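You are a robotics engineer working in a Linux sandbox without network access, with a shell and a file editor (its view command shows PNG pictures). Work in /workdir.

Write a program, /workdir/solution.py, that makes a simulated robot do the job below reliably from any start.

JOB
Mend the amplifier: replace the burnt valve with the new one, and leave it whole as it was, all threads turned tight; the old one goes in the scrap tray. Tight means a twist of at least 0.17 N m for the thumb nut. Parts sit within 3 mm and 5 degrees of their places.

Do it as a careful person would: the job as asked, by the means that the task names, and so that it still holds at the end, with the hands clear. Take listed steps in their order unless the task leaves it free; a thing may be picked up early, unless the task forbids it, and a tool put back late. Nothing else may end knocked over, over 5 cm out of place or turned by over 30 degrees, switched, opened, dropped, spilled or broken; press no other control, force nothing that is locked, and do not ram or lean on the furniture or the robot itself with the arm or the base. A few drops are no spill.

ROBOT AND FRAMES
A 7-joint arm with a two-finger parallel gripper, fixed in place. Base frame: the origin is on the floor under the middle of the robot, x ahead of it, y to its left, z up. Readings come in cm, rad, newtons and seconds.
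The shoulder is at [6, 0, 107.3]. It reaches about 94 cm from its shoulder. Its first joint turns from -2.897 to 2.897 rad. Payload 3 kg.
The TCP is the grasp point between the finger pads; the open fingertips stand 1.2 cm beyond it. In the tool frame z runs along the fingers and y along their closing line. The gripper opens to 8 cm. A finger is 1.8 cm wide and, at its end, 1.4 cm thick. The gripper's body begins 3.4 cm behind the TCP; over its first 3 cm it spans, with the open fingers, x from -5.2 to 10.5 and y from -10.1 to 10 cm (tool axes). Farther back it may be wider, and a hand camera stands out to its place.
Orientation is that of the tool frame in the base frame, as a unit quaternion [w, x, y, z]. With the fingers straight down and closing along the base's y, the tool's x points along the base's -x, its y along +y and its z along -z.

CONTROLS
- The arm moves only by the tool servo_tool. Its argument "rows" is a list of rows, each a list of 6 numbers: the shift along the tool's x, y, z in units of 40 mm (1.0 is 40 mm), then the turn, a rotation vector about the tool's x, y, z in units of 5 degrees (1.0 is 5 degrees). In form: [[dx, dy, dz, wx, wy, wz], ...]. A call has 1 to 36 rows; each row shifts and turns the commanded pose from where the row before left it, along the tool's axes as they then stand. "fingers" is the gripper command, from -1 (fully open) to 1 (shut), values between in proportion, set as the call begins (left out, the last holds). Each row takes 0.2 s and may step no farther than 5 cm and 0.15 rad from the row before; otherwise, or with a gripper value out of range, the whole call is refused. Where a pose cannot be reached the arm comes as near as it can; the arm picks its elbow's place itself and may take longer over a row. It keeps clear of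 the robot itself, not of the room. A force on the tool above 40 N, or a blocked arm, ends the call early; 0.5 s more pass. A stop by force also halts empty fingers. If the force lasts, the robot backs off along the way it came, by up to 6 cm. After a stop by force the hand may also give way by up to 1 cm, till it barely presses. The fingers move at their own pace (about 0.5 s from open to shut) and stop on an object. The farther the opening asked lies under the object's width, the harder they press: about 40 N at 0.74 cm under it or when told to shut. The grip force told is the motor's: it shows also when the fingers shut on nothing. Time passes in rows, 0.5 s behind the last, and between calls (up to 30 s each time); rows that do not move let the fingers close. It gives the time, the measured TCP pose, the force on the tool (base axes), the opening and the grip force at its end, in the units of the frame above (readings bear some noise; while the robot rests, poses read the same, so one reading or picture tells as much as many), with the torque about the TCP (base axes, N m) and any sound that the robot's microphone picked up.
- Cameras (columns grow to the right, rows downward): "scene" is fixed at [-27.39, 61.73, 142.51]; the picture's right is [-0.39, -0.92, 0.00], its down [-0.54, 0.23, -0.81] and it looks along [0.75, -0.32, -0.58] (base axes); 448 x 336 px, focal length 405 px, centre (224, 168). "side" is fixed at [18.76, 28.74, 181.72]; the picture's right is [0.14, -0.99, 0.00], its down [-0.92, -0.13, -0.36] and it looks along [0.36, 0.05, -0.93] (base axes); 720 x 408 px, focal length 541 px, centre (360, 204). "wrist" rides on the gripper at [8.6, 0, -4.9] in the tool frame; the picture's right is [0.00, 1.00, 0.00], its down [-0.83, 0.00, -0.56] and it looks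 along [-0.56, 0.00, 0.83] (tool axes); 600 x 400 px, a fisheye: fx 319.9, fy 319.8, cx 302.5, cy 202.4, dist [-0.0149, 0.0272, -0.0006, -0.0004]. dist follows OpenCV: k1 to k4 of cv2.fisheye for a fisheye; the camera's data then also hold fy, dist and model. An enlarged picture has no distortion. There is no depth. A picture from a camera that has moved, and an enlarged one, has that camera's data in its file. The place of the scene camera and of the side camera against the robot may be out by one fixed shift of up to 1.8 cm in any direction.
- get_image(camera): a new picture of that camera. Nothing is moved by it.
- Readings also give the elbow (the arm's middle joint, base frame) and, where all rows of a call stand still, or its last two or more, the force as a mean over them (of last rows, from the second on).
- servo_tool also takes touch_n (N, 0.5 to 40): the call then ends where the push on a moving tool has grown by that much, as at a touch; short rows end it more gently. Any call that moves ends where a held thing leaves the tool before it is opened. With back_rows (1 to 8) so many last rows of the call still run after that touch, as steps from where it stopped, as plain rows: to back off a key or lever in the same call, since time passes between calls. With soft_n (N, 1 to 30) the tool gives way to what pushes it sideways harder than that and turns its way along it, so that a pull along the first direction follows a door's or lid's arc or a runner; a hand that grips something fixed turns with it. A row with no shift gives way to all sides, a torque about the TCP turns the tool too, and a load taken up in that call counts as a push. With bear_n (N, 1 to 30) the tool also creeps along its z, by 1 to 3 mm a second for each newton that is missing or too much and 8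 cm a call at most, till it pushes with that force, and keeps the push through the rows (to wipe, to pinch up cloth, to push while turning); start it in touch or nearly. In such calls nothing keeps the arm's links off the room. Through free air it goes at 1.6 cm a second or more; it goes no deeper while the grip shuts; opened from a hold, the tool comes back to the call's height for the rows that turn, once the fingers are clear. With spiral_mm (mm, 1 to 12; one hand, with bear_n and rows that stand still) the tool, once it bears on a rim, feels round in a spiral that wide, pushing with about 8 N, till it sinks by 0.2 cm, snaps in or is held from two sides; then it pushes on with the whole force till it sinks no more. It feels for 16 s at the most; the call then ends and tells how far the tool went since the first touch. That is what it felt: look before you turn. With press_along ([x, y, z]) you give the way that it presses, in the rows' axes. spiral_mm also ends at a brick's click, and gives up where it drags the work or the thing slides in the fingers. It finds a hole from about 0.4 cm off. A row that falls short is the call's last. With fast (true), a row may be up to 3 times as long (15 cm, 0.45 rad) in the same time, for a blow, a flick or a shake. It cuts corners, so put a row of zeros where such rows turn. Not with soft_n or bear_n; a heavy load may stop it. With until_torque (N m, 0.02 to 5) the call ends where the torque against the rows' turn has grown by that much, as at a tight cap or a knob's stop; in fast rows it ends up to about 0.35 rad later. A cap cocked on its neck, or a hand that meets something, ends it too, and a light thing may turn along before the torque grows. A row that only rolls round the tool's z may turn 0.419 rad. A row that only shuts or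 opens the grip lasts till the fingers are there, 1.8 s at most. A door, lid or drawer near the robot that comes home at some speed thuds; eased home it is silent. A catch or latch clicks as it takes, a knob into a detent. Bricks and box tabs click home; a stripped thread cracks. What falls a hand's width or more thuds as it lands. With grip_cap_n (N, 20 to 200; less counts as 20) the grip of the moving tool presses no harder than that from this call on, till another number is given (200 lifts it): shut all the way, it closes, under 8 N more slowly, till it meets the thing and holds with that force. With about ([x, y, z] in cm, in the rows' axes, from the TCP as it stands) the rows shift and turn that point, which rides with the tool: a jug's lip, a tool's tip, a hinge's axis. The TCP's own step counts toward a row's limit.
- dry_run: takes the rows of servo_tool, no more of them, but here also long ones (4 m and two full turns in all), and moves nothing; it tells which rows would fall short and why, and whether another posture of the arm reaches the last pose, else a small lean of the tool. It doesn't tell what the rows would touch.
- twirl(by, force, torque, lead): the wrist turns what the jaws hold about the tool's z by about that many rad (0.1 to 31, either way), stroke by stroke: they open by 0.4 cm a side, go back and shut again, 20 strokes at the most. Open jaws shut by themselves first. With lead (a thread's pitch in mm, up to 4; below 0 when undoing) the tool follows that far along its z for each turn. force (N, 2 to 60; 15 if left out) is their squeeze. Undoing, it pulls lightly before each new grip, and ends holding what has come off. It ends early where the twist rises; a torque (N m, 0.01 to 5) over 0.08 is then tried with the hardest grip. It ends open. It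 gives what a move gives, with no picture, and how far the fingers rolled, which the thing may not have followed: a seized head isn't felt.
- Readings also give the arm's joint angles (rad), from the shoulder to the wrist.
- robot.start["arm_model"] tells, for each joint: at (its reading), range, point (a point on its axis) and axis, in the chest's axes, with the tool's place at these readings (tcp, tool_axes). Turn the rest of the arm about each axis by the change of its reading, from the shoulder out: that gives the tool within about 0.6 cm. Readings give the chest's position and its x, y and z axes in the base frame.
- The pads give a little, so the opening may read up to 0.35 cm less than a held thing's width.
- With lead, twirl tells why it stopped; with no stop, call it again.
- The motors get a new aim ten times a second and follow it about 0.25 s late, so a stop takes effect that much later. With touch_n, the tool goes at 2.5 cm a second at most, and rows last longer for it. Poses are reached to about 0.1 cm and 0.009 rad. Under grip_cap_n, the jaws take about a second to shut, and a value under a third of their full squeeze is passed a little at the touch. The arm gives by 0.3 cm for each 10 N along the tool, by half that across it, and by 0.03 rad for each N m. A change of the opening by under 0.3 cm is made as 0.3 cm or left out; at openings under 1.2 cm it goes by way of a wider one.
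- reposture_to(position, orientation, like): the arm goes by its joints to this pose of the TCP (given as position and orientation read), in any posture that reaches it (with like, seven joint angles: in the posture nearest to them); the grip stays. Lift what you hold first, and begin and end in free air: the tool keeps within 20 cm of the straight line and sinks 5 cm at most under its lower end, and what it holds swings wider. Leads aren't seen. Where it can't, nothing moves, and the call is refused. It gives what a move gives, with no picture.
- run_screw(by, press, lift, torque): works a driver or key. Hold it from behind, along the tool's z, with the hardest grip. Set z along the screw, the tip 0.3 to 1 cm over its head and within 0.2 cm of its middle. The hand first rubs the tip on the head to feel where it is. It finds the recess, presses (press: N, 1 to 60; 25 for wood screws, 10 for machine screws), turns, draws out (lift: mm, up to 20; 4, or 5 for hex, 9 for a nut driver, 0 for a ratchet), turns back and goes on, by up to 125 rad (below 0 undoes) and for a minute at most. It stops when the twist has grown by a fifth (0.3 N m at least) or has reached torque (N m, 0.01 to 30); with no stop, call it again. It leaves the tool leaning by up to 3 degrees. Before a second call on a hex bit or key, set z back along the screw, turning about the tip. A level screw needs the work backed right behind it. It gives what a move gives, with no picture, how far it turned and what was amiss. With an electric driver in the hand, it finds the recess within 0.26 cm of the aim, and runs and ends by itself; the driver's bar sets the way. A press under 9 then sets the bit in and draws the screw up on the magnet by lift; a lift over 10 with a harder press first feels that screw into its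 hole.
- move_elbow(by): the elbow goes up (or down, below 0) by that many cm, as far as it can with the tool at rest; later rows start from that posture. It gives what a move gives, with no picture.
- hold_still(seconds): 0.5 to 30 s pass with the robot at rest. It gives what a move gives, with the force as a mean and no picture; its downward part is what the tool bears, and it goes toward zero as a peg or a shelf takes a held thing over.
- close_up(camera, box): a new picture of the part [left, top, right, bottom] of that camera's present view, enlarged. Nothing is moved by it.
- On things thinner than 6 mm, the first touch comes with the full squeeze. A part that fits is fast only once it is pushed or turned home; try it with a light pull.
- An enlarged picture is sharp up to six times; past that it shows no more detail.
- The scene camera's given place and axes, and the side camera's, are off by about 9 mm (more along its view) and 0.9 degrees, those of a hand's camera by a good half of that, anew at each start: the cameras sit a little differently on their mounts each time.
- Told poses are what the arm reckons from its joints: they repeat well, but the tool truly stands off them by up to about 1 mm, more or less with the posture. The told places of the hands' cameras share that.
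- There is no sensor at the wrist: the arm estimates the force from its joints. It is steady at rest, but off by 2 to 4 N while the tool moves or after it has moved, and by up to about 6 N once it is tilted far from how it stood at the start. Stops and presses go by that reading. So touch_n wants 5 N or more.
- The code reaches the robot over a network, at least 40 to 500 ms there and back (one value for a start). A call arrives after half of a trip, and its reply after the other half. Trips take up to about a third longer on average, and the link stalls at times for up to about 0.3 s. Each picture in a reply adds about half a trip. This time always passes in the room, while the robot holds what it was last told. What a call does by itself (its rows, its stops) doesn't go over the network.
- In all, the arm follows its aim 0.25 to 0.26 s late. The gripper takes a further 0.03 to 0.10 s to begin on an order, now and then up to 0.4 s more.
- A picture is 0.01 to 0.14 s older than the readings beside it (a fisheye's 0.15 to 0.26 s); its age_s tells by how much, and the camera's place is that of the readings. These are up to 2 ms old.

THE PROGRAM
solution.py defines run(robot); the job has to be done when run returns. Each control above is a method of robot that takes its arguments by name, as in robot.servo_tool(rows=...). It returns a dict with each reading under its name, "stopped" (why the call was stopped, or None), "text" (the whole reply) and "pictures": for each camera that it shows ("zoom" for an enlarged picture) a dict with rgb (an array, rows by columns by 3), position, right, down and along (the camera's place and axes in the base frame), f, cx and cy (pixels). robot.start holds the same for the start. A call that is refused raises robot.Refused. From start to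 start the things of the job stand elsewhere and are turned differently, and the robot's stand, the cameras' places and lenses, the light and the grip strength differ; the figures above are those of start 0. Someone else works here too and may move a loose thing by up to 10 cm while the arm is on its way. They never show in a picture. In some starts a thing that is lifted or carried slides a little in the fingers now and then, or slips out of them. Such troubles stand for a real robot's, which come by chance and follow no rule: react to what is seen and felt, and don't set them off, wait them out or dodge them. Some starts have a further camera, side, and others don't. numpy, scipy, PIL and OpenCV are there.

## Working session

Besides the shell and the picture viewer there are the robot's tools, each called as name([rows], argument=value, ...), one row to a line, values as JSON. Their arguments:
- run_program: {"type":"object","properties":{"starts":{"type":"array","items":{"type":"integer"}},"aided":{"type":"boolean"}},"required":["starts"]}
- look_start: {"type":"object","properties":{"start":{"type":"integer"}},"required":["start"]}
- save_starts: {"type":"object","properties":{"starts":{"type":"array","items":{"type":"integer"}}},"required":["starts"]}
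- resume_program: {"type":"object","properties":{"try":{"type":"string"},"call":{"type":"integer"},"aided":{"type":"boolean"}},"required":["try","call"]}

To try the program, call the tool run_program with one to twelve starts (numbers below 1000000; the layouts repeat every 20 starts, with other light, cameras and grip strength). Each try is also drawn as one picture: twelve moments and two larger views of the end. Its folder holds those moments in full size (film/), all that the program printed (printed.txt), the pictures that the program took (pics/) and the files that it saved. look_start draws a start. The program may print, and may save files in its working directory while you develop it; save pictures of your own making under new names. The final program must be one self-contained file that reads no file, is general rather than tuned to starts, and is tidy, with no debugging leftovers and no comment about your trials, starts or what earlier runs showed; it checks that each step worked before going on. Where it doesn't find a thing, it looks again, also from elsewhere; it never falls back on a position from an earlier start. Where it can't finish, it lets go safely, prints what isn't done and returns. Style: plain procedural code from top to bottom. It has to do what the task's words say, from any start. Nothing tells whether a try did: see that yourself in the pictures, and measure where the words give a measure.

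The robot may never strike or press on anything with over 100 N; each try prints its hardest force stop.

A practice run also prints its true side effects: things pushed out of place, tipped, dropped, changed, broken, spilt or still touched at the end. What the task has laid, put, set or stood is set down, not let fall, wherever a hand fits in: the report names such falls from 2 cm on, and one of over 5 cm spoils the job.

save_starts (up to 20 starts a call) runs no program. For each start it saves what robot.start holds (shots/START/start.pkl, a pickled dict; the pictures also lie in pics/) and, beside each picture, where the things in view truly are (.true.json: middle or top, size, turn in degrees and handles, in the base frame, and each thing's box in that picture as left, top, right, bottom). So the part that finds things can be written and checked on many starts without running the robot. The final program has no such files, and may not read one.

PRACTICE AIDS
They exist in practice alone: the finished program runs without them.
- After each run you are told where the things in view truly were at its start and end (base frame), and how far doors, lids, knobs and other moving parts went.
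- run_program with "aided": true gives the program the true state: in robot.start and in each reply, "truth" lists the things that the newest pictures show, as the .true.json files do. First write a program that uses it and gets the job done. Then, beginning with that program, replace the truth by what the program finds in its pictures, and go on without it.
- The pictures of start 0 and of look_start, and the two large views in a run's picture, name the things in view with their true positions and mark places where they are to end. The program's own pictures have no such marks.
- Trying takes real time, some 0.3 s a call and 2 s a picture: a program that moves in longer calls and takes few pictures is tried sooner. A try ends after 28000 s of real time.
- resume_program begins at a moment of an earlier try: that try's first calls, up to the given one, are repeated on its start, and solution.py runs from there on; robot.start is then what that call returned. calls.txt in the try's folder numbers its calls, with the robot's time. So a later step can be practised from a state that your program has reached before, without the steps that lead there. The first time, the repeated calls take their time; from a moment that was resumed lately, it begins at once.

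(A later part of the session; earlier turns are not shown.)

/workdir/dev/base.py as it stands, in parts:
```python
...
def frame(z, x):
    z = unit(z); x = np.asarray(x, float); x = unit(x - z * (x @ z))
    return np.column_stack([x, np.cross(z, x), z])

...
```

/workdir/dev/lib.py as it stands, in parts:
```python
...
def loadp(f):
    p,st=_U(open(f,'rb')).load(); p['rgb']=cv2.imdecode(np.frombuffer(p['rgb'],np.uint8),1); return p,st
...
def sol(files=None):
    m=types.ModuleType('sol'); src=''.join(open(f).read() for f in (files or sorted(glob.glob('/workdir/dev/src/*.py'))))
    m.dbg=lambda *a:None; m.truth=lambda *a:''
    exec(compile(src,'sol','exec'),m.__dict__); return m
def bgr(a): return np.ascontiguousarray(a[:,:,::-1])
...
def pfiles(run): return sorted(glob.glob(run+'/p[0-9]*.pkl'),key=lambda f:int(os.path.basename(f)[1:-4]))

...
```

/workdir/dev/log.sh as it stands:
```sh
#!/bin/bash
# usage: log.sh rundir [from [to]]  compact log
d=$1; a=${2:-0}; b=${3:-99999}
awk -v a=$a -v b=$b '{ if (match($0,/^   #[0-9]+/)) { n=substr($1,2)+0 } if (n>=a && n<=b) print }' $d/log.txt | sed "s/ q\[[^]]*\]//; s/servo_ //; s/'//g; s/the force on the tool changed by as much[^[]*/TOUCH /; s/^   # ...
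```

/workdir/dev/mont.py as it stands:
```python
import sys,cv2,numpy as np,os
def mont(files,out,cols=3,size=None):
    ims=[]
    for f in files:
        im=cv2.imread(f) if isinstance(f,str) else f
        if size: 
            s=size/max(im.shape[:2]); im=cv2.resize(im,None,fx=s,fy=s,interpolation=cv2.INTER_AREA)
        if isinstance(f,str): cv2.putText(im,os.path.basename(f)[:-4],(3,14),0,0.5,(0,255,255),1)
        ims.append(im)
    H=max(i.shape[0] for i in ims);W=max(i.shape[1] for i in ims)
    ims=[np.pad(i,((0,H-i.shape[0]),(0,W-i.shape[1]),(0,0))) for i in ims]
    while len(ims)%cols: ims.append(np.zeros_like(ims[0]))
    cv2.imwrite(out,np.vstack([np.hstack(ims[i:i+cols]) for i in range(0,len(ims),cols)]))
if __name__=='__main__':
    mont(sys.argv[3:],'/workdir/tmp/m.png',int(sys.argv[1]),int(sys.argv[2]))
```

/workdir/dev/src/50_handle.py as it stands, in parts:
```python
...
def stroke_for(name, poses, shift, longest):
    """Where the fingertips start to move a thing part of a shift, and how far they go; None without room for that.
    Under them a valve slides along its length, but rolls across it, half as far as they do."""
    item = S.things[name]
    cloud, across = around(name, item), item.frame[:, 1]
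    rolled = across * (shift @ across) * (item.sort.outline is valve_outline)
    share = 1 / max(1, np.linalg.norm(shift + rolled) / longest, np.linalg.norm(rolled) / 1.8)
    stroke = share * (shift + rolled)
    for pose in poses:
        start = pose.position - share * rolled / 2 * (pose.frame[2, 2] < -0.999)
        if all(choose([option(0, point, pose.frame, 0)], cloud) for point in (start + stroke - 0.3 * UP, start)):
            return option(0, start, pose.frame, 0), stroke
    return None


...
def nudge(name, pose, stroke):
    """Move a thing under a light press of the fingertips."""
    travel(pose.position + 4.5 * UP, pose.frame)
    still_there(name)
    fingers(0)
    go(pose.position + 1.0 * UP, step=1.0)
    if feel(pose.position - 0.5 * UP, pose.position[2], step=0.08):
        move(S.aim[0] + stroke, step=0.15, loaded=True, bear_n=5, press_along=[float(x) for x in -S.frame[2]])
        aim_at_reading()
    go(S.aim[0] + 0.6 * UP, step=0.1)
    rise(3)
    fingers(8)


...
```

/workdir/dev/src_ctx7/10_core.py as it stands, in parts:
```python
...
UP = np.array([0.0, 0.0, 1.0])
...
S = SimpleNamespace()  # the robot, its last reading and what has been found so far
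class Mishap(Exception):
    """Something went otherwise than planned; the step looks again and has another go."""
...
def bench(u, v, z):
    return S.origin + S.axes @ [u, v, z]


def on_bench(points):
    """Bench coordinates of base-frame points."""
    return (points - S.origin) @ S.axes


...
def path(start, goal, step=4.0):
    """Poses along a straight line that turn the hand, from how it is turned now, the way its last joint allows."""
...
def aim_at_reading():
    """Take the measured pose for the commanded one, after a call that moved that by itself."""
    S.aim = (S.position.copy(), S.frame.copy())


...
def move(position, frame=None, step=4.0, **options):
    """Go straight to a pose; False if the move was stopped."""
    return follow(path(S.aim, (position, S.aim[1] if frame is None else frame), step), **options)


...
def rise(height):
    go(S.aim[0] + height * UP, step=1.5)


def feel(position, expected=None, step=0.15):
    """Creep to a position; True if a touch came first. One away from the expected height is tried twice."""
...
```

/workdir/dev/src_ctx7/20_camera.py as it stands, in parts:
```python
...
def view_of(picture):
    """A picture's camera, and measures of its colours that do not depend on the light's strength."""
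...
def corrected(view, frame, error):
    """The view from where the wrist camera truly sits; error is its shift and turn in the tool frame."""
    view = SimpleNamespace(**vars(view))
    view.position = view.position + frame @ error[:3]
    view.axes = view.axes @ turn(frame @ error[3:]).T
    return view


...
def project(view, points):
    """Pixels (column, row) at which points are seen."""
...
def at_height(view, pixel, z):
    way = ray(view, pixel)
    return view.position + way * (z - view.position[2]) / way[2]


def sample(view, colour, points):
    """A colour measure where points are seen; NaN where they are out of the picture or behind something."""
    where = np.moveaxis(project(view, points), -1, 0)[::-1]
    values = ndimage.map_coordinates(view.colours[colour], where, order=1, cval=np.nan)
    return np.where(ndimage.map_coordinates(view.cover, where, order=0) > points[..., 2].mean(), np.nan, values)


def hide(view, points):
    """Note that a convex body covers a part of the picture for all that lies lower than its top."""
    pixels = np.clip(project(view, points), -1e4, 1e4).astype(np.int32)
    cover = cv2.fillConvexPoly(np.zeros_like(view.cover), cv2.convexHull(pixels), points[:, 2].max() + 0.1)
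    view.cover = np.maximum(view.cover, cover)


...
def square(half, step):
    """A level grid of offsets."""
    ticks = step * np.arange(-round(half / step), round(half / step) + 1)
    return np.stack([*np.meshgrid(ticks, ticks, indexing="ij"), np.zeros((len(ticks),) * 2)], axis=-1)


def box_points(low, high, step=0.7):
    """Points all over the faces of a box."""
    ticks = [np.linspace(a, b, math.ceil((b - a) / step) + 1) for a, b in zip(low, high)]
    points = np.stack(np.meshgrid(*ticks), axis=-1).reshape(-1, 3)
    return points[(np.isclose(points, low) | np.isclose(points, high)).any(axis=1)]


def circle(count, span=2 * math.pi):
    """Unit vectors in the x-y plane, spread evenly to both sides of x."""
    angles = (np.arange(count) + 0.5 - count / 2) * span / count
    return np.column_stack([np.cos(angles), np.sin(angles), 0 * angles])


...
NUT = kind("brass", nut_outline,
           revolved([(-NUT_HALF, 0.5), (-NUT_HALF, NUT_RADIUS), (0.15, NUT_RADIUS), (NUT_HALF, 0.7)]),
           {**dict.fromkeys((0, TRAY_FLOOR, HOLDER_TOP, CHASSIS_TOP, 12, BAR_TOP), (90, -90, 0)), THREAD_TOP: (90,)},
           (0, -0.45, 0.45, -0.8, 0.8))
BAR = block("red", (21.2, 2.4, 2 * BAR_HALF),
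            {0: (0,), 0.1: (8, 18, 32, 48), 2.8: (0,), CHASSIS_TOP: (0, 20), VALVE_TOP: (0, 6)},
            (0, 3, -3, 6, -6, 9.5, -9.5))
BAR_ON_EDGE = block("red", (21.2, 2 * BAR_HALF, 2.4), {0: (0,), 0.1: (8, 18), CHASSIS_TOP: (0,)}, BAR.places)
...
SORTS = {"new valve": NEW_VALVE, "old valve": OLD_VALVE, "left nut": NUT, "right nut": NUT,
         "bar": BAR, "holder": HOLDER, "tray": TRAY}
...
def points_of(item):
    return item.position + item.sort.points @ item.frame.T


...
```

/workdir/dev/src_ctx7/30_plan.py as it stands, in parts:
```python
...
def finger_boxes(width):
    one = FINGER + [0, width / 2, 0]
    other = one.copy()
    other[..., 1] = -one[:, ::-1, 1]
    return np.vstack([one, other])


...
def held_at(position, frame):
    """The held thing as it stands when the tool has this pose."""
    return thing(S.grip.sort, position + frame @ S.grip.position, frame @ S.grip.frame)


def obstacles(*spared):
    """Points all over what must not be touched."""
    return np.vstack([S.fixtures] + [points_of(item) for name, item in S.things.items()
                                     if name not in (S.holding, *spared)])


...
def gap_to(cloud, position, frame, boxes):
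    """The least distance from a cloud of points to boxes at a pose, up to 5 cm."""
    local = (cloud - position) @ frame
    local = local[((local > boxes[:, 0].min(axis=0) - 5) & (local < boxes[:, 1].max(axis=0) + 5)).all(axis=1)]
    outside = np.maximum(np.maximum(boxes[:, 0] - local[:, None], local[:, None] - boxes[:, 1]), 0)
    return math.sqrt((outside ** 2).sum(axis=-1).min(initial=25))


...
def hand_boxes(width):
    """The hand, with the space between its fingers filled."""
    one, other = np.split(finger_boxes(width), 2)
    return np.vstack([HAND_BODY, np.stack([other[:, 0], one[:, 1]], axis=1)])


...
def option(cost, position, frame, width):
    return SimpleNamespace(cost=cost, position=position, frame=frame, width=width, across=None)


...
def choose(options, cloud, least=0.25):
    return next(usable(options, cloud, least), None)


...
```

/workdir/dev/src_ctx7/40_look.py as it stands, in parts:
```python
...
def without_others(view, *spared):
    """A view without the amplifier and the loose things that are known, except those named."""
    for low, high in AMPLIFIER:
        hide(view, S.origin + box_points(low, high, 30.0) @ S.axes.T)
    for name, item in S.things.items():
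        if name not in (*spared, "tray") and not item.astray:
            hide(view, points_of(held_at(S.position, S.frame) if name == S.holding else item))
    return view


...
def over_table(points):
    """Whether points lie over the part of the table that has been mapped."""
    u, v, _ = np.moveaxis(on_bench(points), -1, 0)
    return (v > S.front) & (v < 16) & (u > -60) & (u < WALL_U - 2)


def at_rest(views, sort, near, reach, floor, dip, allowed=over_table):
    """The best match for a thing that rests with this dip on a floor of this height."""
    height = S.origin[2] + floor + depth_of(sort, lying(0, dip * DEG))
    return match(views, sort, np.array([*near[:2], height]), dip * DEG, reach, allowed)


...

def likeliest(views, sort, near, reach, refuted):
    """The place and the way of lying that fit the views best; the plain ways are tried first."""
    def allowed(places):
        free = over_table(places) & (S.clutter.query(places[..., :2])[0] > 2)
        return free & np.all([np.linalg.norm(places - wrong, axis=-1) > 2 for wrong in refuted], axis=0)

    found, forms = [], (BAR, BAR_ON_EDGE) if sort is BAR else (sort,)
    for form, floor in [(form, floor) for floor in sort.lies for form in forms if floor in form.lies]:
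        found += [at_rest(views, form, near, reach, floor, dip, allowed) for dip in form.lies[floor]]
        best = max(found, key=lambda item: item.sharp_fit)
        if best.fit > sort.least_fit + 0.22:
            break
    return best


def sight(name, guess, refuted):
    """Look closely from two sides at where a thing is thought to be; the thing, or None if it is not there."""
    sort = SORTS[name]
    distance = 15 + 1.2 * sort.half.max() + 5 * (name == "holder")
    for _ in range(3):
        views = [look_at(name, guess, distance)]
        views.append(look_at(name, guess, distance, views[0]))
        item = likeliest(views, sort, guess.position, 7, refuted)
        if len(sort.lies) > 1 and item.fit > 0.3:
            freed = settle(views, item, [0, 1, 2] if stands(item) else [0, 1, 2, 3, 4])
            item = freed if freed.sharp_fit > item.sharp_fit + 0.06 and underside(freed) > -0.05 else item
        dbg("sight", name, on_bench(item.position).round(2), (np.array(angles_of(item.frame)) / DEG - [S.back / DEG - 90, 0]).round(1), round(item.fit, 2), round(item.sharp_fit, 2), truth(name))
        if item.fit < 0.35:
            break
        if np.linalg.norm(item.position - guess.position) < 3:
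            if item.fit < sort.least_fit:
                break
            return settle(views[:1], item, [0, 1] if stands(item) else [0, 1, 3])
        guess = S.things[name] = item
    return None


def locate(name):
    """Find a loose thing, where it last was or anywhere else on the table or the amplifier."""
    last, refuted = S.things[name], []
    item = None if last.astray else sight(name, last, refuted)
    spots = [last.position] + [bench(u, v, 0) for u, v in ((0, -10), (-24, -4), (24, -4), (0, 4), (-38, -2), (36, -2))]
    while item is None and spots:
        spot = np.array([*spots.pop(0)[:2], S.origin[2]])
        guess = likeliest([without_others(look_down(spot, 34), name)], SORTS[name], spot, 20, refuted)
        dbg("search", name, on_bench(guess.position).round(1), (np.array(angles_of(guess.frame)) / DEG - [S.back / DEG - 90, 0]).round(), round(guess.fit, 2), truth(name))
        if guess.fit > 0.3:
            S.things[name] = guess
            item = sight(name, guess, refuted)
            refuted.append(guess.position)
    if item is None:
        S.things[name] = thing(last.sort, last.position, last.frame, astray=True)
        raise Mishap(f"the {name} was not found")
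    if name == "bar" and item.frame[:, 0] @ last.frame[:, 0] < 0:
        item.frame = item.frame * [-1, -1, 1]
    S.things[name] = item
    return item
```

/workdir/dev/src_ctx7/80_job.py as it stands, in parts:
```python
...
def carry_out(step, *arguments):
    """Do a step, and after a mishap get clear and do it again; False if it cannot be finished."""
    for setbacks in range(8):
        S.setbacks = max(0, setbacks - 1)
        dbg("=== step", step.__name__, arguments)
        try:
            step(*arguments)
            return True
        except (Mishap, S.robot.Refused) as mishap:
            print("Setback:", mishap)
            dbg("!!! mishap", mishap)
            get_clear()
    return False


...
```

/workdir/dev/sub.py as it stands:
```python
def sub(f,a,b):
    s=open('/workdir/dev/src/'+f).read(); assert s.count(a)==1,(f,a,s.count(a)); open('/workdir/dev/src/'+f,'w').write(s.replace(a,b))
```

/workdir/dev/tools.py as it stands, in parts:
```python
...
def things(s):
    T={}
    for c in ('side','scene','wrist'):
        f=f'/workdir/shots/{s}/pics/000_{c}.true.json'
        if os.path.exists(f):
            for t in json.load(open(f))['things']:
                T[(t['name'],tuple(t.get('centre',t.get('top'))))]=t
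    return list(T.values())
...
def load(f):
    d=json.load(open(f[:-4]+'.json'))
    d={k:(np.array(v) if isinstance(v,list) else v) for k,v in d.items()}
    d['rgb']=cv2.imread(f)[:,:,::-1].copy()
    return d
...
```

```bash
cd /workdir && cat dev/lib.py | head -60; ls runs/040_start93 | tr '\n' ' ' | cut -c1-300; W=170 dev/log.sh runs/040_start93 79 88 | grep -v "get_image\|hold_s"
```

```text
import pickle,glob,numpy as np,cv2,math,sys,os,re,importlib.util,types
sys.path.insert(0,'/workdir/dev')
import tools
from mont import mont
class _U(pickle.Unpickler):
    def persistent_load(self,k): return k
def loadp(f):
    p,st=_U(open(f,'rb')).load(); p['rgb']=cv2.imdecode(np.frombuffer(p['rgb'],np.uint8),1); return p,st
def surv(s): return sorted(glob.glob(f'/workdir/runs/01[789]_start{s}/p0*.pkl'))
def sol(files=None):
    m=types.ModuleType('sol'); src=''.join(open(f).read() for f in (files or sorted(glob.glob('/workdir/dev/src/*.py'))))
    m.dbg=lambda *a:None; m.truth=lambda *a:''
    exec(compile(src,'sol','exec'),m.__dict__); return m
def bgr(a): return np.ascontiguousarray(a[:,:,::-1])
def layout(m,s):
    """put layout s into module m's state, as after survey"""
    L=pickle.load(open('/workdir/tmp/layouts.pkl','rb'))[s]; S=m.S; st=tools.start(s); o,u,v=tools.amp(s)
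    m.read_arm_model(st); S.holding=None; S.heard=''; m.take_reading(st); m.aim_at_reading()
    m.set_bench(np.array([o+[0,0,90.2]-9.2*u,o+[0,0,90.2]+9.2*u])); S.front=-21
    S.fixtures = S.origin + np.vstack([m.box_points(*box) for box in m.AMPLIFIER] + [m.BEHIND]+[np.array([(a,b,z) for a in range(-60,-50) for b in range(-15,16) for z in (2,4.5)])]) @ S.axes.T
    S.things={"bar": m.thing(m.BAR, m.bench(0, 0, m.BAR_TOP - 0.5), S.axes),'tray':m.thing(m.TRAY,m.bench(26,-1,1.5),m.turn(S.back*m.UP)),'holder':m.thing(m.HOLDER,*L['holder']),'new valve':m.thing(m.NEW_VALVE,*L['valve'])}
    for side, u in (("left", -1), ("right", 1)):
        S.things[side + " nut"] = m.thing(m.NUT, m.bench(u * 9.2, 0, 15.55))
        S.things[side + " valve"] = m.thing(m.NEW_VALVE, m.bench(u * 3.6, 0, 9.15), m.upright(S.back))
    S.joints=m.posture(m.bench(-20,-10,20),m.hand(S.back)); S.position=m.bench(-20,-10,20); S.frame=m.hand(S.back); m.aim_at_reading()
    S.camera=np.array([8.6,0,-4.9]); S.place={'new valve':'loose'}
def restore(m,f,s):
    """module state as at picture file f of start s"""
    p,st=loadp(f); S=m.S; vars(S).update(st)
    for name,it in list(getattr(S,'things',{}).items())+([(S.holding,S.grip)] if S.holding else []):
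        old=not isinstance(it.sort,str); it.sort=m.SORTS.get(name,m.NEW_VALVE)
        if old:
            it.astray=False
            if it.sort is m.NUT: it.frame=it.frame@m.upright(0)
    if not hasattr(S,'clutter') and hasattr(S,'fixtures'):
        S.clutter=m.cKDTree(S.fixtures[m.on_bench(S.fixtures)[:,0]<-45][:,:2])
    view=m.corrected(m.view_of(p),S.frame,S.camera_error)
    for low,high in m.finger_boxes(S.width): m.hide(view,S.position+m.box_points(low-0.1,high+0.1)@S.frame.T)
    return p,view
def pfiles(run): return sorted(glob.glob(run+'/p[0-9]*.pkl'),key=lambda f:int(os.path.basename(f)[1:-4]))

KEYS={'bar':'retainer bar','old valve':'burnt valve','new valve':'valve','holder':'valve holder','tray':'scrap tray'}
def nearest(st,name,pos):
    c=[t for t in st.get('truth',[]) if t['name']==KEYS.get(name,'thumb nut')]
    return min(c,key=lambda t:np.linalg.norm(np.array(t.get('centre',t.get('top')))-pos)) if c else None
calls.txt film film.png log.txt p004.pkl p007.pkl p010.pkl p013.pkl p016.pkl p019.pkl p022.pkl p025.pkl p028.pkl p038.pkl p040.pkl p043.pkl p046.pkl p049.pkl p052.pkl p055.pkl p058.pkl p061.pkl p064.pkl p075.pkl p078.pkl p081.pkl p093.pkl p096.pkl p099.pkl p109.pkl p112.pkl p115.pkl p118.pkl p121.pk
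#79 120s {rows: 7} -> [-17.94,5.41,9.06] F[-0.2,1.1,1.6] Mz0.00 w8.00 g0 [follow<travel<nudge]
still there new valve 0.72 0.64
#82 123s {rows: 1,fingers: 1.0} -> [-17.93,5.41,9.07] F[-0.9,0.9,1.3] Mz0.01 w0.00 g27 [fingers<nudge<take_anyhow]
#83 124s {rows: 4} -> [-17.93,5.51,5.61] F[1.0,0.4,2.5] Mz-0.07 w0.00 g27 [follow<nudge<take_anyhow]
#84 128s {rows: 19,touch_n: 6} -> [-17.94,5.48,4.7] F[1.0,1.2,4.5] Mz-0.11 w0.00 g27 stopped in row 15: TOUCH [follow<feel<nudge]
#85 129s {rows: 8,touch_n: 6} -> [-18.0,5.48,4.7] F[1.2,1.0,4.6] Mz-0.05 w0.00 g28 stopped in row 5: TOUCH [follow<feel<nudge]
#86 137s {rows: 34,bear_n: 5,press_along: [0.500269436143634,-0.0,0.8658697888600401]} -> [-18.55,0.47,3.72] F[1.0,1.2,2.5] Mz-0.03 w0.00 g27 [follow<nudge<take_anyhow]
#87 138s {rows: 6} -> [-18.53,0.47,4.3] F[0.1,1.2,2.1] Mz-0.06 w0.00 g27 [follow<nudge<take_anyhow]
#88 139s {rows: 2} -> [-18.55,0.49,7.28] F[1.1,2.9,0.2] Mz-0.20 w0.00 g27 [follow<rise<nudge]
```

```bash
cd /workdir && cat >> dev/lib.py <<'E'
def state(m,f):
    """module state as saved with a picture or a state file"""
    class U(pickle.Unpickler):
        def persistent_load(self,k): return getattr(m,k)
    x=U(open(f,'rb')).load(); vars(m.S).update(x['S'] if isinstance(x,dict) else x[1])
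    if not isinstance(x,dict):
        p=x[0]; p['rgb']=cv2.imdecode(np.frombuffer(p['rgb'],np.uint8),1)
        view=m.corrected(m.view_of(p),m.S.frame,m.S.camera_error)
        for low,high in m.finger_boxes(m.S.width): m.hide(view,m.S.position+m.box_points(low-0.1,high+0.1)@m.S.frame.T)
        return p,view
E
python3 - <<'E'
import sys; sys.path.insert(0,'/workdir/dev')
from lib import *
m=sol(); S=m.S
ims=[]
for f,z in (('p064',4.66),('p081',4.7)):
    p,v=state(m,'/workdir/runs/040_start93/%s.pkl'%f); ims.append(p['rgb'])
    cloud=m.obstacles('new valve'); pos=S.position.copy(); pos[2]=S.origin[2]+z
    print('frame in bench',(S.axes.T@S.frame).round(2).tolist())
    for d in np.arange(0,5.1,1):
        P=pos-d*S.axes[:,1]
        g=[m.gap_to(cloud,P,S.frame,b[None]) for b in m.hand_boxes(0)]
        print(d,np.round(g,1))
cv2.imwrite('/workdir/tmp/m.png',bgr(np.hstack(ims)))
E
```

```text
frame in bench [[-0.81, -0.5, 0.3], [-0.47, 0.87, 0.17], [-0.34, 0.0, -0.94]]
0.0 [1.8 2.6 0.4 1.1 3.8 1.2 5.  1.3 1.2]
1.0 [2.  3.5 0.8 1.7 4.3 1.6 5.  1.2 1.1]
2.0 [2.2 3.8 1.3 2.4 4.9 2.1 5.  1.3 1.2]
3.0 [2.3 3.9 1.8 2.6 5.  2.6 5.  1.2 1.1]
4.0 [2.5 4.  2.3 2.6 5.  3.1 5.  1.3 1.2]
5.0 [2.6 4.  2.8 2.6 5.  3.5 5.  1.2 1.1]
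frame in bench [[-0.61, -0.71, 0.35], [-0.61, 0.71, 0.36], [-0.5, 0.0, -0.86]]
0.0 [1.2 2.  1.  0.6 4.1 1.3 5.  0.9 0.9]
1.0 [1.2 2.3 1.5 0.6 4.1 1.7 5.  0.9 0.9]
2.0 [1.2 2.6 2.2 0.6 4.1 2.3 5.  0.9 0.8]
3.0 [1.4 3.  2.9 0.6 4.1 3.  5.  1.  0.9]
4.0 [1.8 3.1 3.6 0.6 4.1 3.7 5.  0.9 0.8]
5.0 [2.1 3.1 4.  0.6 4.1 4.3 5.  1.  0.9]
```

View /workdir/tmp/m.png

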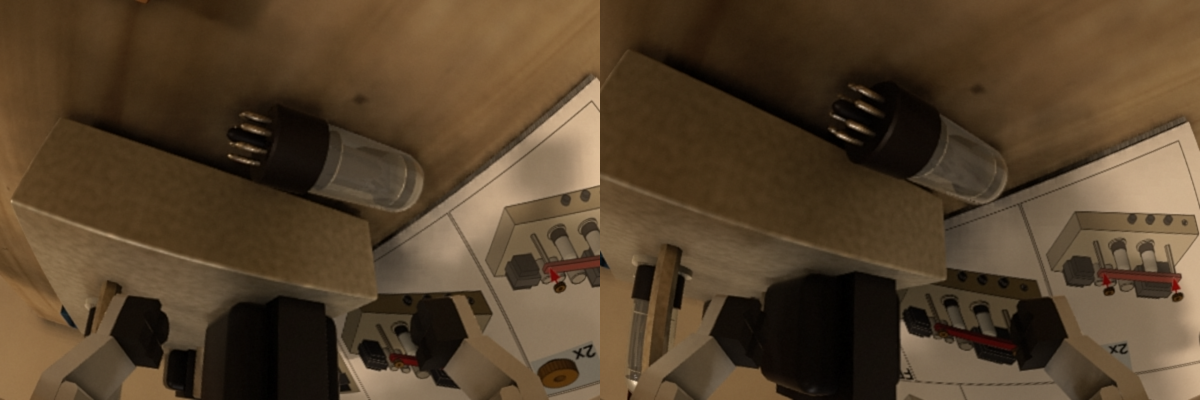

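```bash
cd /workdir && python3 - <<'E'
import sys
sys.path.insert(0,'dev')
from sub import sub
sub('20_camera.py','''def hide(view, points):
    """Note that a convex body covers a part of the picture for all that lies lower than its top."""
    pixels = np.clip(project(view, points), -1e4, 1e4).astype(np.int32)
    cover = cv2.fillConvexPoly(np.zeros_like(view.cover), cv2.convexHull(pixels), points[:, 2].max() + 0.1)
''','''def hide(view, points, above=0.1):
    """Note that a convex body covers a part of the picture, for all that lies up to a height above its top."""
    pixels = np.clip(project(view, points), -1e4, 1e4).astype(np.int32)
    cover = cv2.fillConvexPoly(np.zeros_like(view.cover), cv2.convexHull(pixels), points[:, 2].max() + above)
''')
f='40_look.py'
sub(f,'''    """A view without the amplifier and the loose things that are known, except those named."""
''','''    """A view without the amplifier and the loose things that are known, except those named.
    A nut is hidden at any height, since the other one could be taken to hang in front of it."""
''')
sub(f,'''            hide(view, points_of(held_at(S.position, S.frame) if name == S.holding else item))
''','''            item = held_at(S.position, S.frame) if name == S.holding else item
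            hide(view, points_of(item), 30.0 if item.sort is NUT else 0.1)
''')
sub(f,'''def likeliest(views, sort, near, reach, refuted):
    """The place and the way of lying that fit the views best; the plain ways are tried first."""
    def allowed(places):
        free = over_table(places) & (S.clutter.query(places[..., :2])[0] > 2)
        return free & np.all([np.linalg.norm(places - wrong, axis=-1) > 2 for wrong in refuted], axis=0)

    found, forms = [], (BAR, BAR_ON_EDGE) if sort is BAR else (sort,)
    for form, floor in [(form, floor) for floor in sort.lies for form in forms if floor in form.lies]:
        found += [at_rest(views, form, near, reach, floor, dip, allowed) for dip in form.lies[floor]]
''','''def likeliest(views, name, near, reach, refuted):
    """The place and the way of lying that fit the views best; the plain ways are tried first."""
    def allowed(places):
        flat = places[..., :2]
        free = over_table(places) & (S.clutter.query(flat)[0] > 2)
        if floor > 1:
            free &= cKDTree(cloud[abs(cloud[:, 2] - S.origin[2] - floor) < 1.1, :2]).query(flat)[0] < sort.half[0] + 1
        return free & np.all([np.linalg.norm(places - wrong, axis=-1) > 2 for wrong in refuted], axis=0)

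    sort, cloud = SORTS[name], obstacles(name)
    found, forms = [], (BAR, BAR_ON_EDGE) if sort is BAR else (sort,)
    for form, floor in [(form, floor) for floor in sort.lies for form in forms if floor in form.lies]:
        found += [at_rest(views, form, near, reach, floor, dip, allowed) for dip in form.lies[floor]]
''')
sub(f,"likeliest(views, sort, guess.position, 7, refuted)","likeliest(views, name, guess.position, 7, refuted)")
sub(f,"name)], SORTS[name], spot, 20, refuted)","name)], name, spot, 20, refuted)")
f='50_handle.py'
sub(f,'''        if all(choose([option(0, point, pose.frame, 0)], cloud) for point in (start + stroke - 0.3 * UP, start)):
''','''        if all(choose([option(0, start + s * (stroke - 0.3 * UP), pose.frame, 0)], cloud) for s in (1, 0, 0.5)):
''')
sub(f,'''    if feel(pose.position - 0.5 * UP, pose.position[2], step=0.08):
        move(S.aim[0] + stroke, step=0.15, loaded=True, bear_n=5, press_along=[float(x) for x in -S.frame[2]])
        aim_at_reading()
''','''    if not feel(pose.position - 0.5 * UP, pose.position[2], step=0.08):
        S.things[name].astray = True
        rise(3)
        raise Mishap(f"the fingertips do not meet the {name}")
    move(S.aim[0] + stroke, step=0.15, loaded=True, bear_n=5, press_along=[float(x) for x in -S.frame[2]])
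    aim_at_reading()
''')
f='80_job.py'
sub(f,'''    for setbacks in range(8):
        S.setbacks = max(0, setbacks - 1)
''','''    for setbacks in range(14):
        S.setbacks = min(max(0, setbacks - 1), 6)
''')
E
grep -n "likeliest" tmp/*.py | head; python3 - <<'E'
import sys,time; sys.path.insert(0,'/workdir/dev')
from lib import *
m=sol(); S=m.S
for run,n in (('040_start71',402),('040_start72',344),('040_start72',479),('040_start71',1252)):
    p,v=state(m,'/workdir/runs/%s/p%03d.pkl'%(run,n)); t=time.time()
    spot=m.at_height(v,v.centre,S.origin[2])
    g=m.likeliest([m.without_others(v,'left nut')],'left nut',spot,20,[])
    print(run,n,m.on_bench(spot).round(),m.on_bench(g.position).round(1),round(g.fit,2),round(time.time()-t,1))
E
```

```text
040_start71 402 [-19.  -0.   0.] [-21.8 -10.    1.6] 0.61 1.1
040_start72 344 [-31.  -3.   0.] [-23.   -3.    2.9] 0.61 1.0
040_start72 479 [-41. -17.   0.] [-17.1 -21.3   1.6] 0.17 0.8
040_start71 1252 [-40. -17.   0.] [-51.2 -14.8   1.2] 0.79 0.2
```

```bash
cd /workdir && python3 - <<'E'
import sys,time; sys.path.insert(0,'/workdir/dev')
from lib import *
m=sol(); S=m.S
ims=[]
for n in (1252,1256,1259):
    p,v=state(m,'/workdir/runs/040_start71/p%03d.pkl'%n); im=p['rgb'].copy()
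    pts=np.column_stack([S.clutter.data,np.full(len(S.clutter.data),S.origin[2])])
    for x,y in m.project(v,pts): cv2.circle(im,(int(x),int(y)),1,(255,0,255),-1)
    ims.append(im)
cv2.imwrite('/workdir/tmp/m.png',bgr(np.hstack(ims)))
print([(t['name'],m.on_bench(np.array(t.get('centre',t.get('top')))).round(1).tolist(),t.get('size')) for t in S.truth])
E
```

```text
[('retainer bar', [-0.0, 0.0, 14.4], [21.2, 2.4, 1.0]), ('valve', [-3.6, -0.0, 9.2], [3.2, 3.2, 9.1]), ('valve', [3.6, -0.0, 9.2], [3.2, 3.2, 9.1]), ('thumb nut', [-22.0, -10.4, 0.6], [2.5, 2.5, 1.3]), ('thumb nut', [-35.9, -9.1, 0.6], [2.5, 2.5, 1.3]), ('burnt valve', [26.0, -1.0, 1.9], [3.2, 3.2, 9.1]), ('scrap tray', [26.1, -1.0, 0.4], [10.4, 15.4]), ('knurled bushing', [-51.3, -9.7, 0.4], [2.1, 2.1, 0.9]), ('knurled bushing', [-56.5, -9.7, 0.4], [2.1, 2.1, 0.9]), ('knurled bushing', [-51.2, -14.9, 0.4], [2.1, 2.1, 0.9]), ('knurled bushing', [-56.4, -14.9, 0.4], [2.1, 2.1, 0.9]), ('bone nut', [-63.4, -12.6, 1.1], [0.5, 3.8, 1.1]), ('washer rest', [-73.5, -12.6, 0.7], [25.0, 4.4, 1.5]), ('short bass neck', [-84.7, -2.2, 1.5], [58.3, 7.0, 2.9]), ('valve holder', [-26.1, 6.1, 1.1], [6.0, 6.0, 2.2]), ('bass tuner', [-94.8, -13.0, 2.6], [2.9, 7.0, 5.2])]
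```

View /workdir/tmp/m.png

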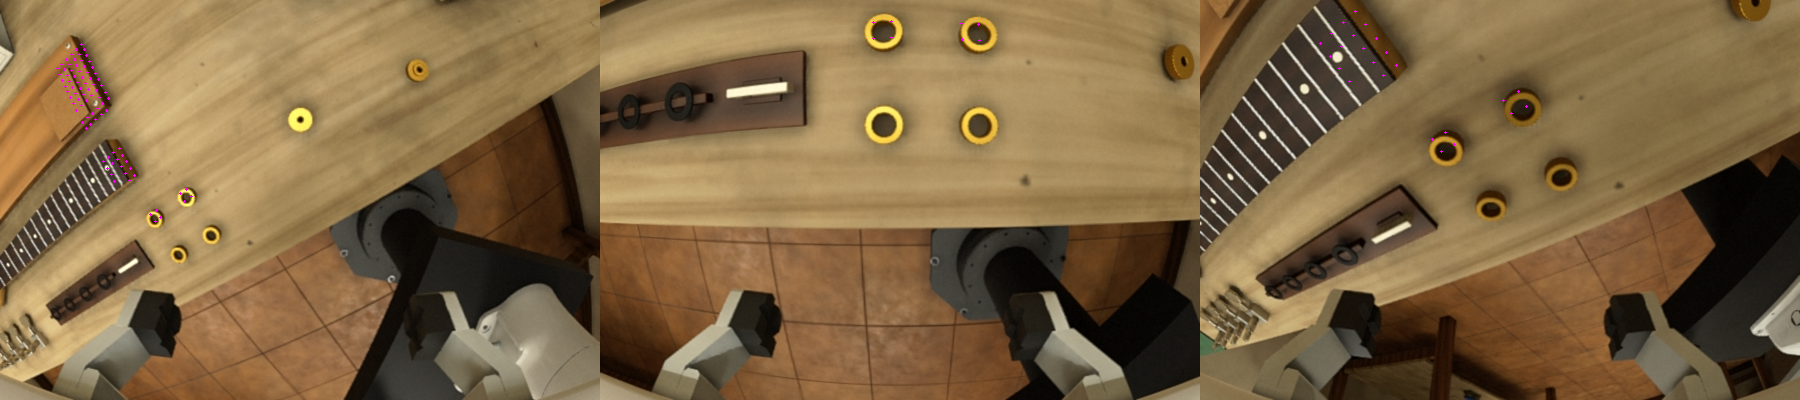

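```bash
cd /workdir && cat > tmp/t_brass.py <<'E'
import sys,time; sys.path.insert(0,'/workdir/dev')
from lib import *
m=sol(); S=m.S
for run in sorted(glob.glob('/workdir/runs/03[6-9]_start*')+glob.glob('/workdir/runs/040_start*')):
    fs=[f for f in pfiles(run)[:16] if 'survey' in loadp(f)[1]['who']][1:]
    if len(fs)<4: continue
    views=[];bush={}
    for f in fs:
        p,v=state(m,f); views.append(m.without_others(v))
    state(m,run+'/state_04.pkl')
    cells = np.array([[m.bench(u, v, 0.1) for v in range(-35, 17)] for u in range(-60, 51)])
    fine=cells[:,:,None]+m.square(0.4,0.2).reshape(-1,3)+0.5*m.UP
    brass=np.max([(m.sample(v,'brass',fine)>0.5).mean(axis=-1) for v in views],axis=0)
    o=cells[(brass>0.25)&m.over_table(cells)]
    for item in S.things.values():
        o = o[(abs((o - item.position) @ item.frame) > item.sort.half + 3.5).any(axis=1)]
    b=m.on_bench(o)
    amp=np.vstack([m.box_points(*box) for box in m.AMPLIFIER] + [m.BEHIND])
    b=b[m.cKDTree(amp).query(b)[0]>3.5] if len(b) else b
    B=[(-51.3,-9.7),(-56.5,-9.7),(-51.2,-14.9),(-56.4,-14.9)]
    old=m.on_bench(np.column_stack([S.clutter.data,0*S.clutter.data[:,0]]))
    print(run[-11:],[int((np.hypot(*(b[:,:2]-c).T)<1.8).sum()) for c in B],[int((np.hypot(*(old[:,:2]-c).T)<1.8).sum()) for c in B],'false',b[b[:,0]>-49][:,:2].round().astype(int).tolist()[:6],'oldfalse',old[old[:,0]>-49][::3,:2].round().astype(int).tolist()[:5])
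E
python3 tmp/t_brass.py
```

```text
038_start11 [7, 7, 5, 7] [4, 4, 4, 4] false [] oldfalse []
038_start19 [6, 6, 6, 5] [4, 4, 4, 4] false [[-17, -21], [-14, -21], [-13, -21], [-10, -21], [-9, -21], [-6, -21]] oldfalse [[-29, -21], [-9, -21]]
038_start25 [6, 5, 5, 7] [4, 4, 4, 4] false [] oldfalse []
038_start26 [6, 5, 4, 5] [4, 4, 4, 4] false [] oldfalse []
038_start34 [7, 6, 5, 7] [4, 4, 4, 4] false [] oldfalse []
038_start41 [5, 6, 5, 4] [0, 4, 0, 0] false [] oldfalse [[-47, 0], [-46, 0], [-45, 0], [-41, 3], [-39, 2]]
038_start42 [6, 6, 5, 5] [4, 4, 4, 4] false [] oldfalse []
038_start43 [6, 4, 5, 4] [4, 4, 4, 4] false [] oldfalse [[-47, -21]]
038_start47 [6, 6, 5, 5] [4, 4, 4, 4] false [] oldfalse [[-16, -21]]
038_start53 [6, 6, 7, 6] [4, 4, 4, 4] false [] oldfalse []
038_start56 [7, 7, 5, 5] [4, 4, 0, 0] false [[31, -21]] oldfalse []
038_start58 [6, 5, 5, 5] [4, 4, 4, 4] false [[-25, -21], [-14, -21], [-13, -21], [-2, -21], [-1, -21], [10, -21]] oldfalse [[-26, -21], [-14, -21]]
039_start60 [6, 6, 4, 4] [4, 4, 0, 4] false [[-10, -21]] oldfalse [[-13, -21]]
039_start61 [6, 5, 6, 5] [4, 4, 4, 4] false [] oldfalse [[-36, -21], [-32, -21], [-24, -21], [-17, -21], [-13, -21]]
039_start62 [6, 5, 6, 5] [4, 4, 4, 4] false [[14, -21], [16, -21]] oldfalse []
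039_start63 [5, 4, 5, 4] [4, 4, 4, 4] false [[-18, -21], [-17, -21], [-16, -21], [-14, -21], [-13, -21], [-11, -21]] oldfalse [[-38, -21], [-32, -21], [-29, -21]]
039_start64 [6, 6, 6, 5] [4, 4, 4, 4] false [[-4, -21]] oldfalse []
039_start67 [6, 6, 6, 5] [4, 4, 4, 4] false [[-13, -21], [-12, -21], [-11, -21]] oldfalse [[-13, -21]]
039_start68 [6, 4, 5, 4] [4, 4, 4, 4] false [[-16, -21], [-13, -21], [-4, -21], [14, -21], [16, -21], [17, -21]] oldfalse [[-45, -21], [-40, -21], [-35, -21], [-21, -21], [-16, -21]]
039_start69 [6, 6, 6, 5] [4, 4, 4, 4] false [] oldfalse []
039_start70 [6, 5, 4, 5] [4, 4, 0, 4] false [[-10, -21], [-4, -21], [-2, -21], [-1, -21], [14, -21], [29, -21]] oldfalse []
039_start73 [6, 4, 5, 4] [4, 4, 4, 4] false [] oldfalse [[-14, -21], [-8, -21]]
039_start76 [6, 5, 5, 5] [4, 4, 4, 4] false [] oldfalse []
039_start78 [6, 5, 4, 5] [4, 4, 4, 4] false [[-6, -21]] oldfalse [[-48, -21]]
040_start65 [6, 5, 4, 5] [4, 4, 4, 4] false [] oldfalse []
040_start66 [6, 6, 5, 4] [4, 4, 4, 4] false [] oldfalse []
040_start71 [7, 6, 6, 7] [4, 4, 0, 0] false [] oldfalse []
040_start72 [6, 5, 4, 5] [4, 4, 4, 4] false [] oldfalse [[-15, -21]]
040_start74 [6, 5, 6, 5] [4, 0, 0, 0] false [] oldfalse [[-33, -21]]
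040_start75 [6, 6, 5, 5] [4, 4, 4, 4] false [] oldfalse []
040_start77 [6, 5, 5, 5] [4, 4, 4, 4] false [[-13, -21], [-12, -21], [-1, -21], [0, -21]] oldfalse []
040_start79 [6, 6, 5, 5] [4, 4, 4, 4] false [[-16, -21], [-13, -21], [1, -21]] oldfalse [[-16, -21]]
040_start80 [6, 5, 5, 5] [4, 4, 4, 4] false [] oldfalse []
040_start82 [7, 5, 7, 7] [4, 4, 4, 0] false [[0, -21]] oldfalse [[-13, -21]]
040_start93 [6, 6, 6, 6] [4, 4, 4, 4] false [[-28, -21], [-27, -21], [-24, -21], [-23, -21], [-22, -21], [-17, -21]] oldfalse [[-49, -1], [-48, -1], [-47, -1], [-46, -1], [-45, -1]]
040_start98 [5, 5, 5, 6] [4, 4, 0, 4] false [[-12, -21], [-11, -21], [-10, -21], [-2, -21], [0, -21], [15, -21]] oldfalse []
```

```bash
cd /workdir && python3 - <<'E'
import sys,time; sys.path.insert(0,'/workdir/dev')
from lib import *
m=sol(); S=m.S
ims=[]
for run in ('/workdir/runs/038_start41','/workdir/runs/040_start93'):
    fs=[f for f in pfiles(run)[:16] if 'survey' in loadp(f)[1]['who']][-2:]
    row=[]
    for f in fs:
        p,v=state(m,f); state(m,run+'/state_04.pkl'); im=p['rgb'].copy()
        pts=np.column_stack([S.clutter.data,np.full(len(S.clutter.data),S.origin[2])])
        for x,y in m.project(v,pts): cv2.circle(im,(int(x),int(y)),1,(255,0,255),-1)
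        row.append(im)
    ims.append(np.hstack(row))
cv2.imwrite('/workdir/tmp/m.png',bgr(np.vstack(ims)))
E
```

```text
(no output)
```

View /workdir/tmp/m.png

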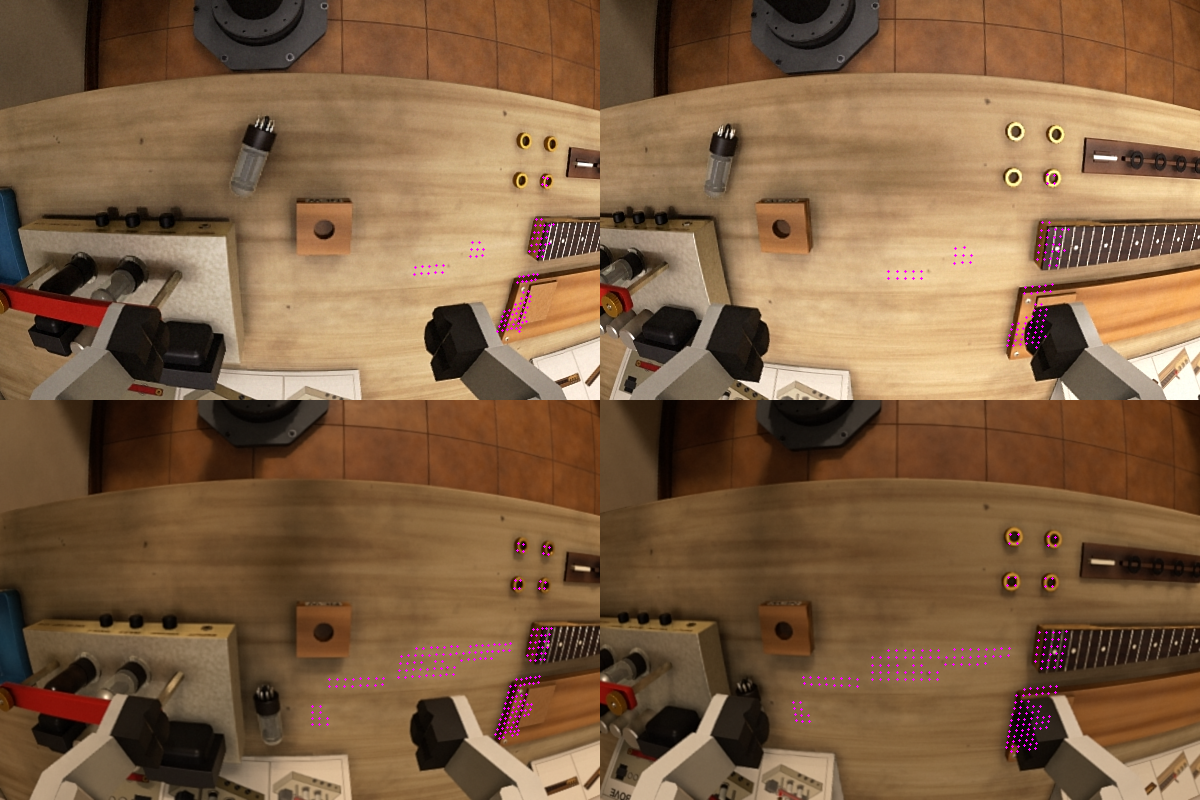

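```bash
cd /workdir && cat > tmp/t_wood.py <<'E'
import sys,time; sys.path.insert(0,'/workdir/dev')
from lib import *
m=sol(); S=m.S
out={}
for run in sorted(glob.glob('/workdir/runs/03[0-9]_start*')+glob.glob('/workdir/runs/040_start*')):
    try:
        fs=[f for f in pfiles(run)[:16] if 'survey' in loadp(f)[1].get('who','')][1:]
        if len(fs)<4: continue
        views=[]
        for f in fs:
            p,v=state(m,f); views.append(m.without_others(v))
        state(m,run+'/state_04.pkl')
    except Exception as e:
        continue
    cells = np.array([[m.bench(u, v, 0.1) for v in range(-35, 17)] for u in range(-60, 51)])
    W=np.array([m.sample(v,'warm',cells)-S.wood[0] for v in views]); C=np.array([m.sample(v,'cool',cells)-S.wood[1] for v in views]); D=np.array([m.sample(v,'dark',cells) for v in views])
    b=m.on_bench(cells); ok=(b[...,1]>-19.5)&(b[...,1]<15.5)
    for item in S.things.values(): ok&=(abs((cells - item.position) @ item.frame) > item.sort.half + 3.5).any(axis=-1)
    amp=np.vstack([m.box_points(*box) for box in m.AMPLIFIER] + [m.BEHIND]); ok&=m.cKDTree(amp).query(b)[0]>3.5
    out[run[-11:]]=(W,C,D,b,ok)
pickle.dump(out,open('/workdir/tmp/wood.pkl','wb')); print(len(out))
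E
python3 tmp/t_wood.py; python3 - <<'E'
import pickle,numpy as np,warnings
warnings.simplefilter('ignore')
from scipy import ndimage
out=pickle.load(open('/workdir/tmp/wood.pkl','rb'))
rows=[]
for k,(W,C,D,b,ok) in out.items():
    d=np.nanmin(np.hypot(W,C/2),axis=0); d=np.nan_to_num(d)
    e=ndimage.grey_opening(d,size=(2,2))
    bare=ok&(b[...,0]>-49)
    neck=(b[...,0]<-56.5)&(abs(b[...,1]+2.2)<2.5); board=(b[...,0]<-56.5)&(abs(b[...,1]-7)<2.5)
    dk=np.nan_to_num(np.nanmin(D,axis=0))
    rows.append((e[bare].max(),np.median(e[neck]),np.median(e[board]),ndimage.grey_opening(dk,size=(2,2))[bare].max(),np.median(dk[neck])))
r=np.array(rows); print(np.percentile(r,[0,5,25,50,75,90,95,100],axis=0).round(2))
E
```

```text
59
[[0.07 0.03 0.11 0.3  0.28]
 [0.08 0.1  0.12 0.35 0.36]
 [0.08 0.11 0.13 0.42 0.67]
 [0.09 0.12 0.13 0.49 0.73]
 [0.09 0.13 0.14 0.56 0.81]
 [0.1  0.13 0.14 0.63 0.85]
 [0.11 0.14 0.15 0.65 0.9 ]
 [0.13 0.15 0.15 1.04 0.95]]
```

```bash
cd /workdir && python3 - <<'E'
import pickle,numpy as np,warnings
warnings.simplefilter('ignore')
from scipy import ndimage
out=pickle.load(open('/workdir/tmp/wood.pkl','rb'))
rows=[]
op=lambda a: ndimage.grey_opening(np.nan_to_num(np.nanmin(a,axis=0)),size=(2,2))
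for k,(W,C,D,b,ok) in out.items():
    bare=ok&(b[...,0]>-49)
    neck=(b[...,0]<-56.5)&(abs(b[...,1]+2.2)<2.5); board=(b[...,0]<-56.5)&(abs(b[...,1]-7)<2.5)
    rows.append([op(W)[bare].max(),op(-W)[bare].max(),op(C)[bare].max(),op(-C)[bare].max()]+[np.nanmedian(x[:,r]) for r in (neck,board) for x in (W,C)])
r=np.array(rows); print('bare +W -W +C -C | neck W C | board W C'); print(np.percentile(r,[0,5,50,95,100],axis=0).round(2))
for name,f in dict(old=lambda W,C,D:np.hypot(W,C/2)>0.115, a=lambda W,C,D:np.hypot(W+0.025,(C-0.05)/2)>0.115, b=lambda W,C,D:np.hypot(W+0.02,(C-0.04)/2)>0.125,c=lambda W,C,D:np.hypot(W+0.02,(C-0.04)/2)+0.04*D.clip(0,2)>0.14).items():
    R=[]
    for k,(W,C,D,b,ok) in out.items():
        wood=(~f(W,C,D)&np.isfinite(W)).any(axis=0); seen=np.isfinite(W).any(axis=0)
        o=ndimage.binary_opening(seen&~wood,np.ones((2,2)))&ok
        neck=(b[...,0]<-56.5)&(abs(b[...,1]+2.2)<2.5); board=(b[...,0]<-56.5)&(abs(b[...,1]-7)<2.5)
        R.append(((o&(b[...,0]>-49)).sum(),o[neck].mean(),o[board].mean()))
    R=np.array(R); print(name,(R[:,0]>0).sum(),R[:,0].max(),np.percentile(R[:,1:],[0,10,50],axis=0).round(2).T.tolist())
E
```

```text
bare +W -W +C -C | neck W C | board W C
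[[ 0.    0.05  0.09  0.   -0.02 -0.19  0.1  -0.16]
 [ 0.01  0.06  0.1   0.03 -0.02 -0.14  0.11 -0.16]
 [ 0.02  0.07  0.11  0.05  0.02  0.21  0.13 -0.13]
 [ 0.03  0.09  0.13  0.07  0.08  0.26  0.15 -0.1 ]
 [ 0.03  0.1   0.19  0.07  0.09  0.27  0.15 -0.09]]
old 3 83.0 [[0.0, 0.28, 0.5], [0.3, 0.5, 0.7]]
a 0 0.0 [[0.0, 0.0, 0.2], [0.65, 0.74, 0.95]]
b 0 0.0 [[0.0, 0.0, 0.0], [0.65, 0.69, 0.85]]
c 0 0.0 [[0.0, 0.65, 0.8], [0.5, 0.64, 0.8]]
```

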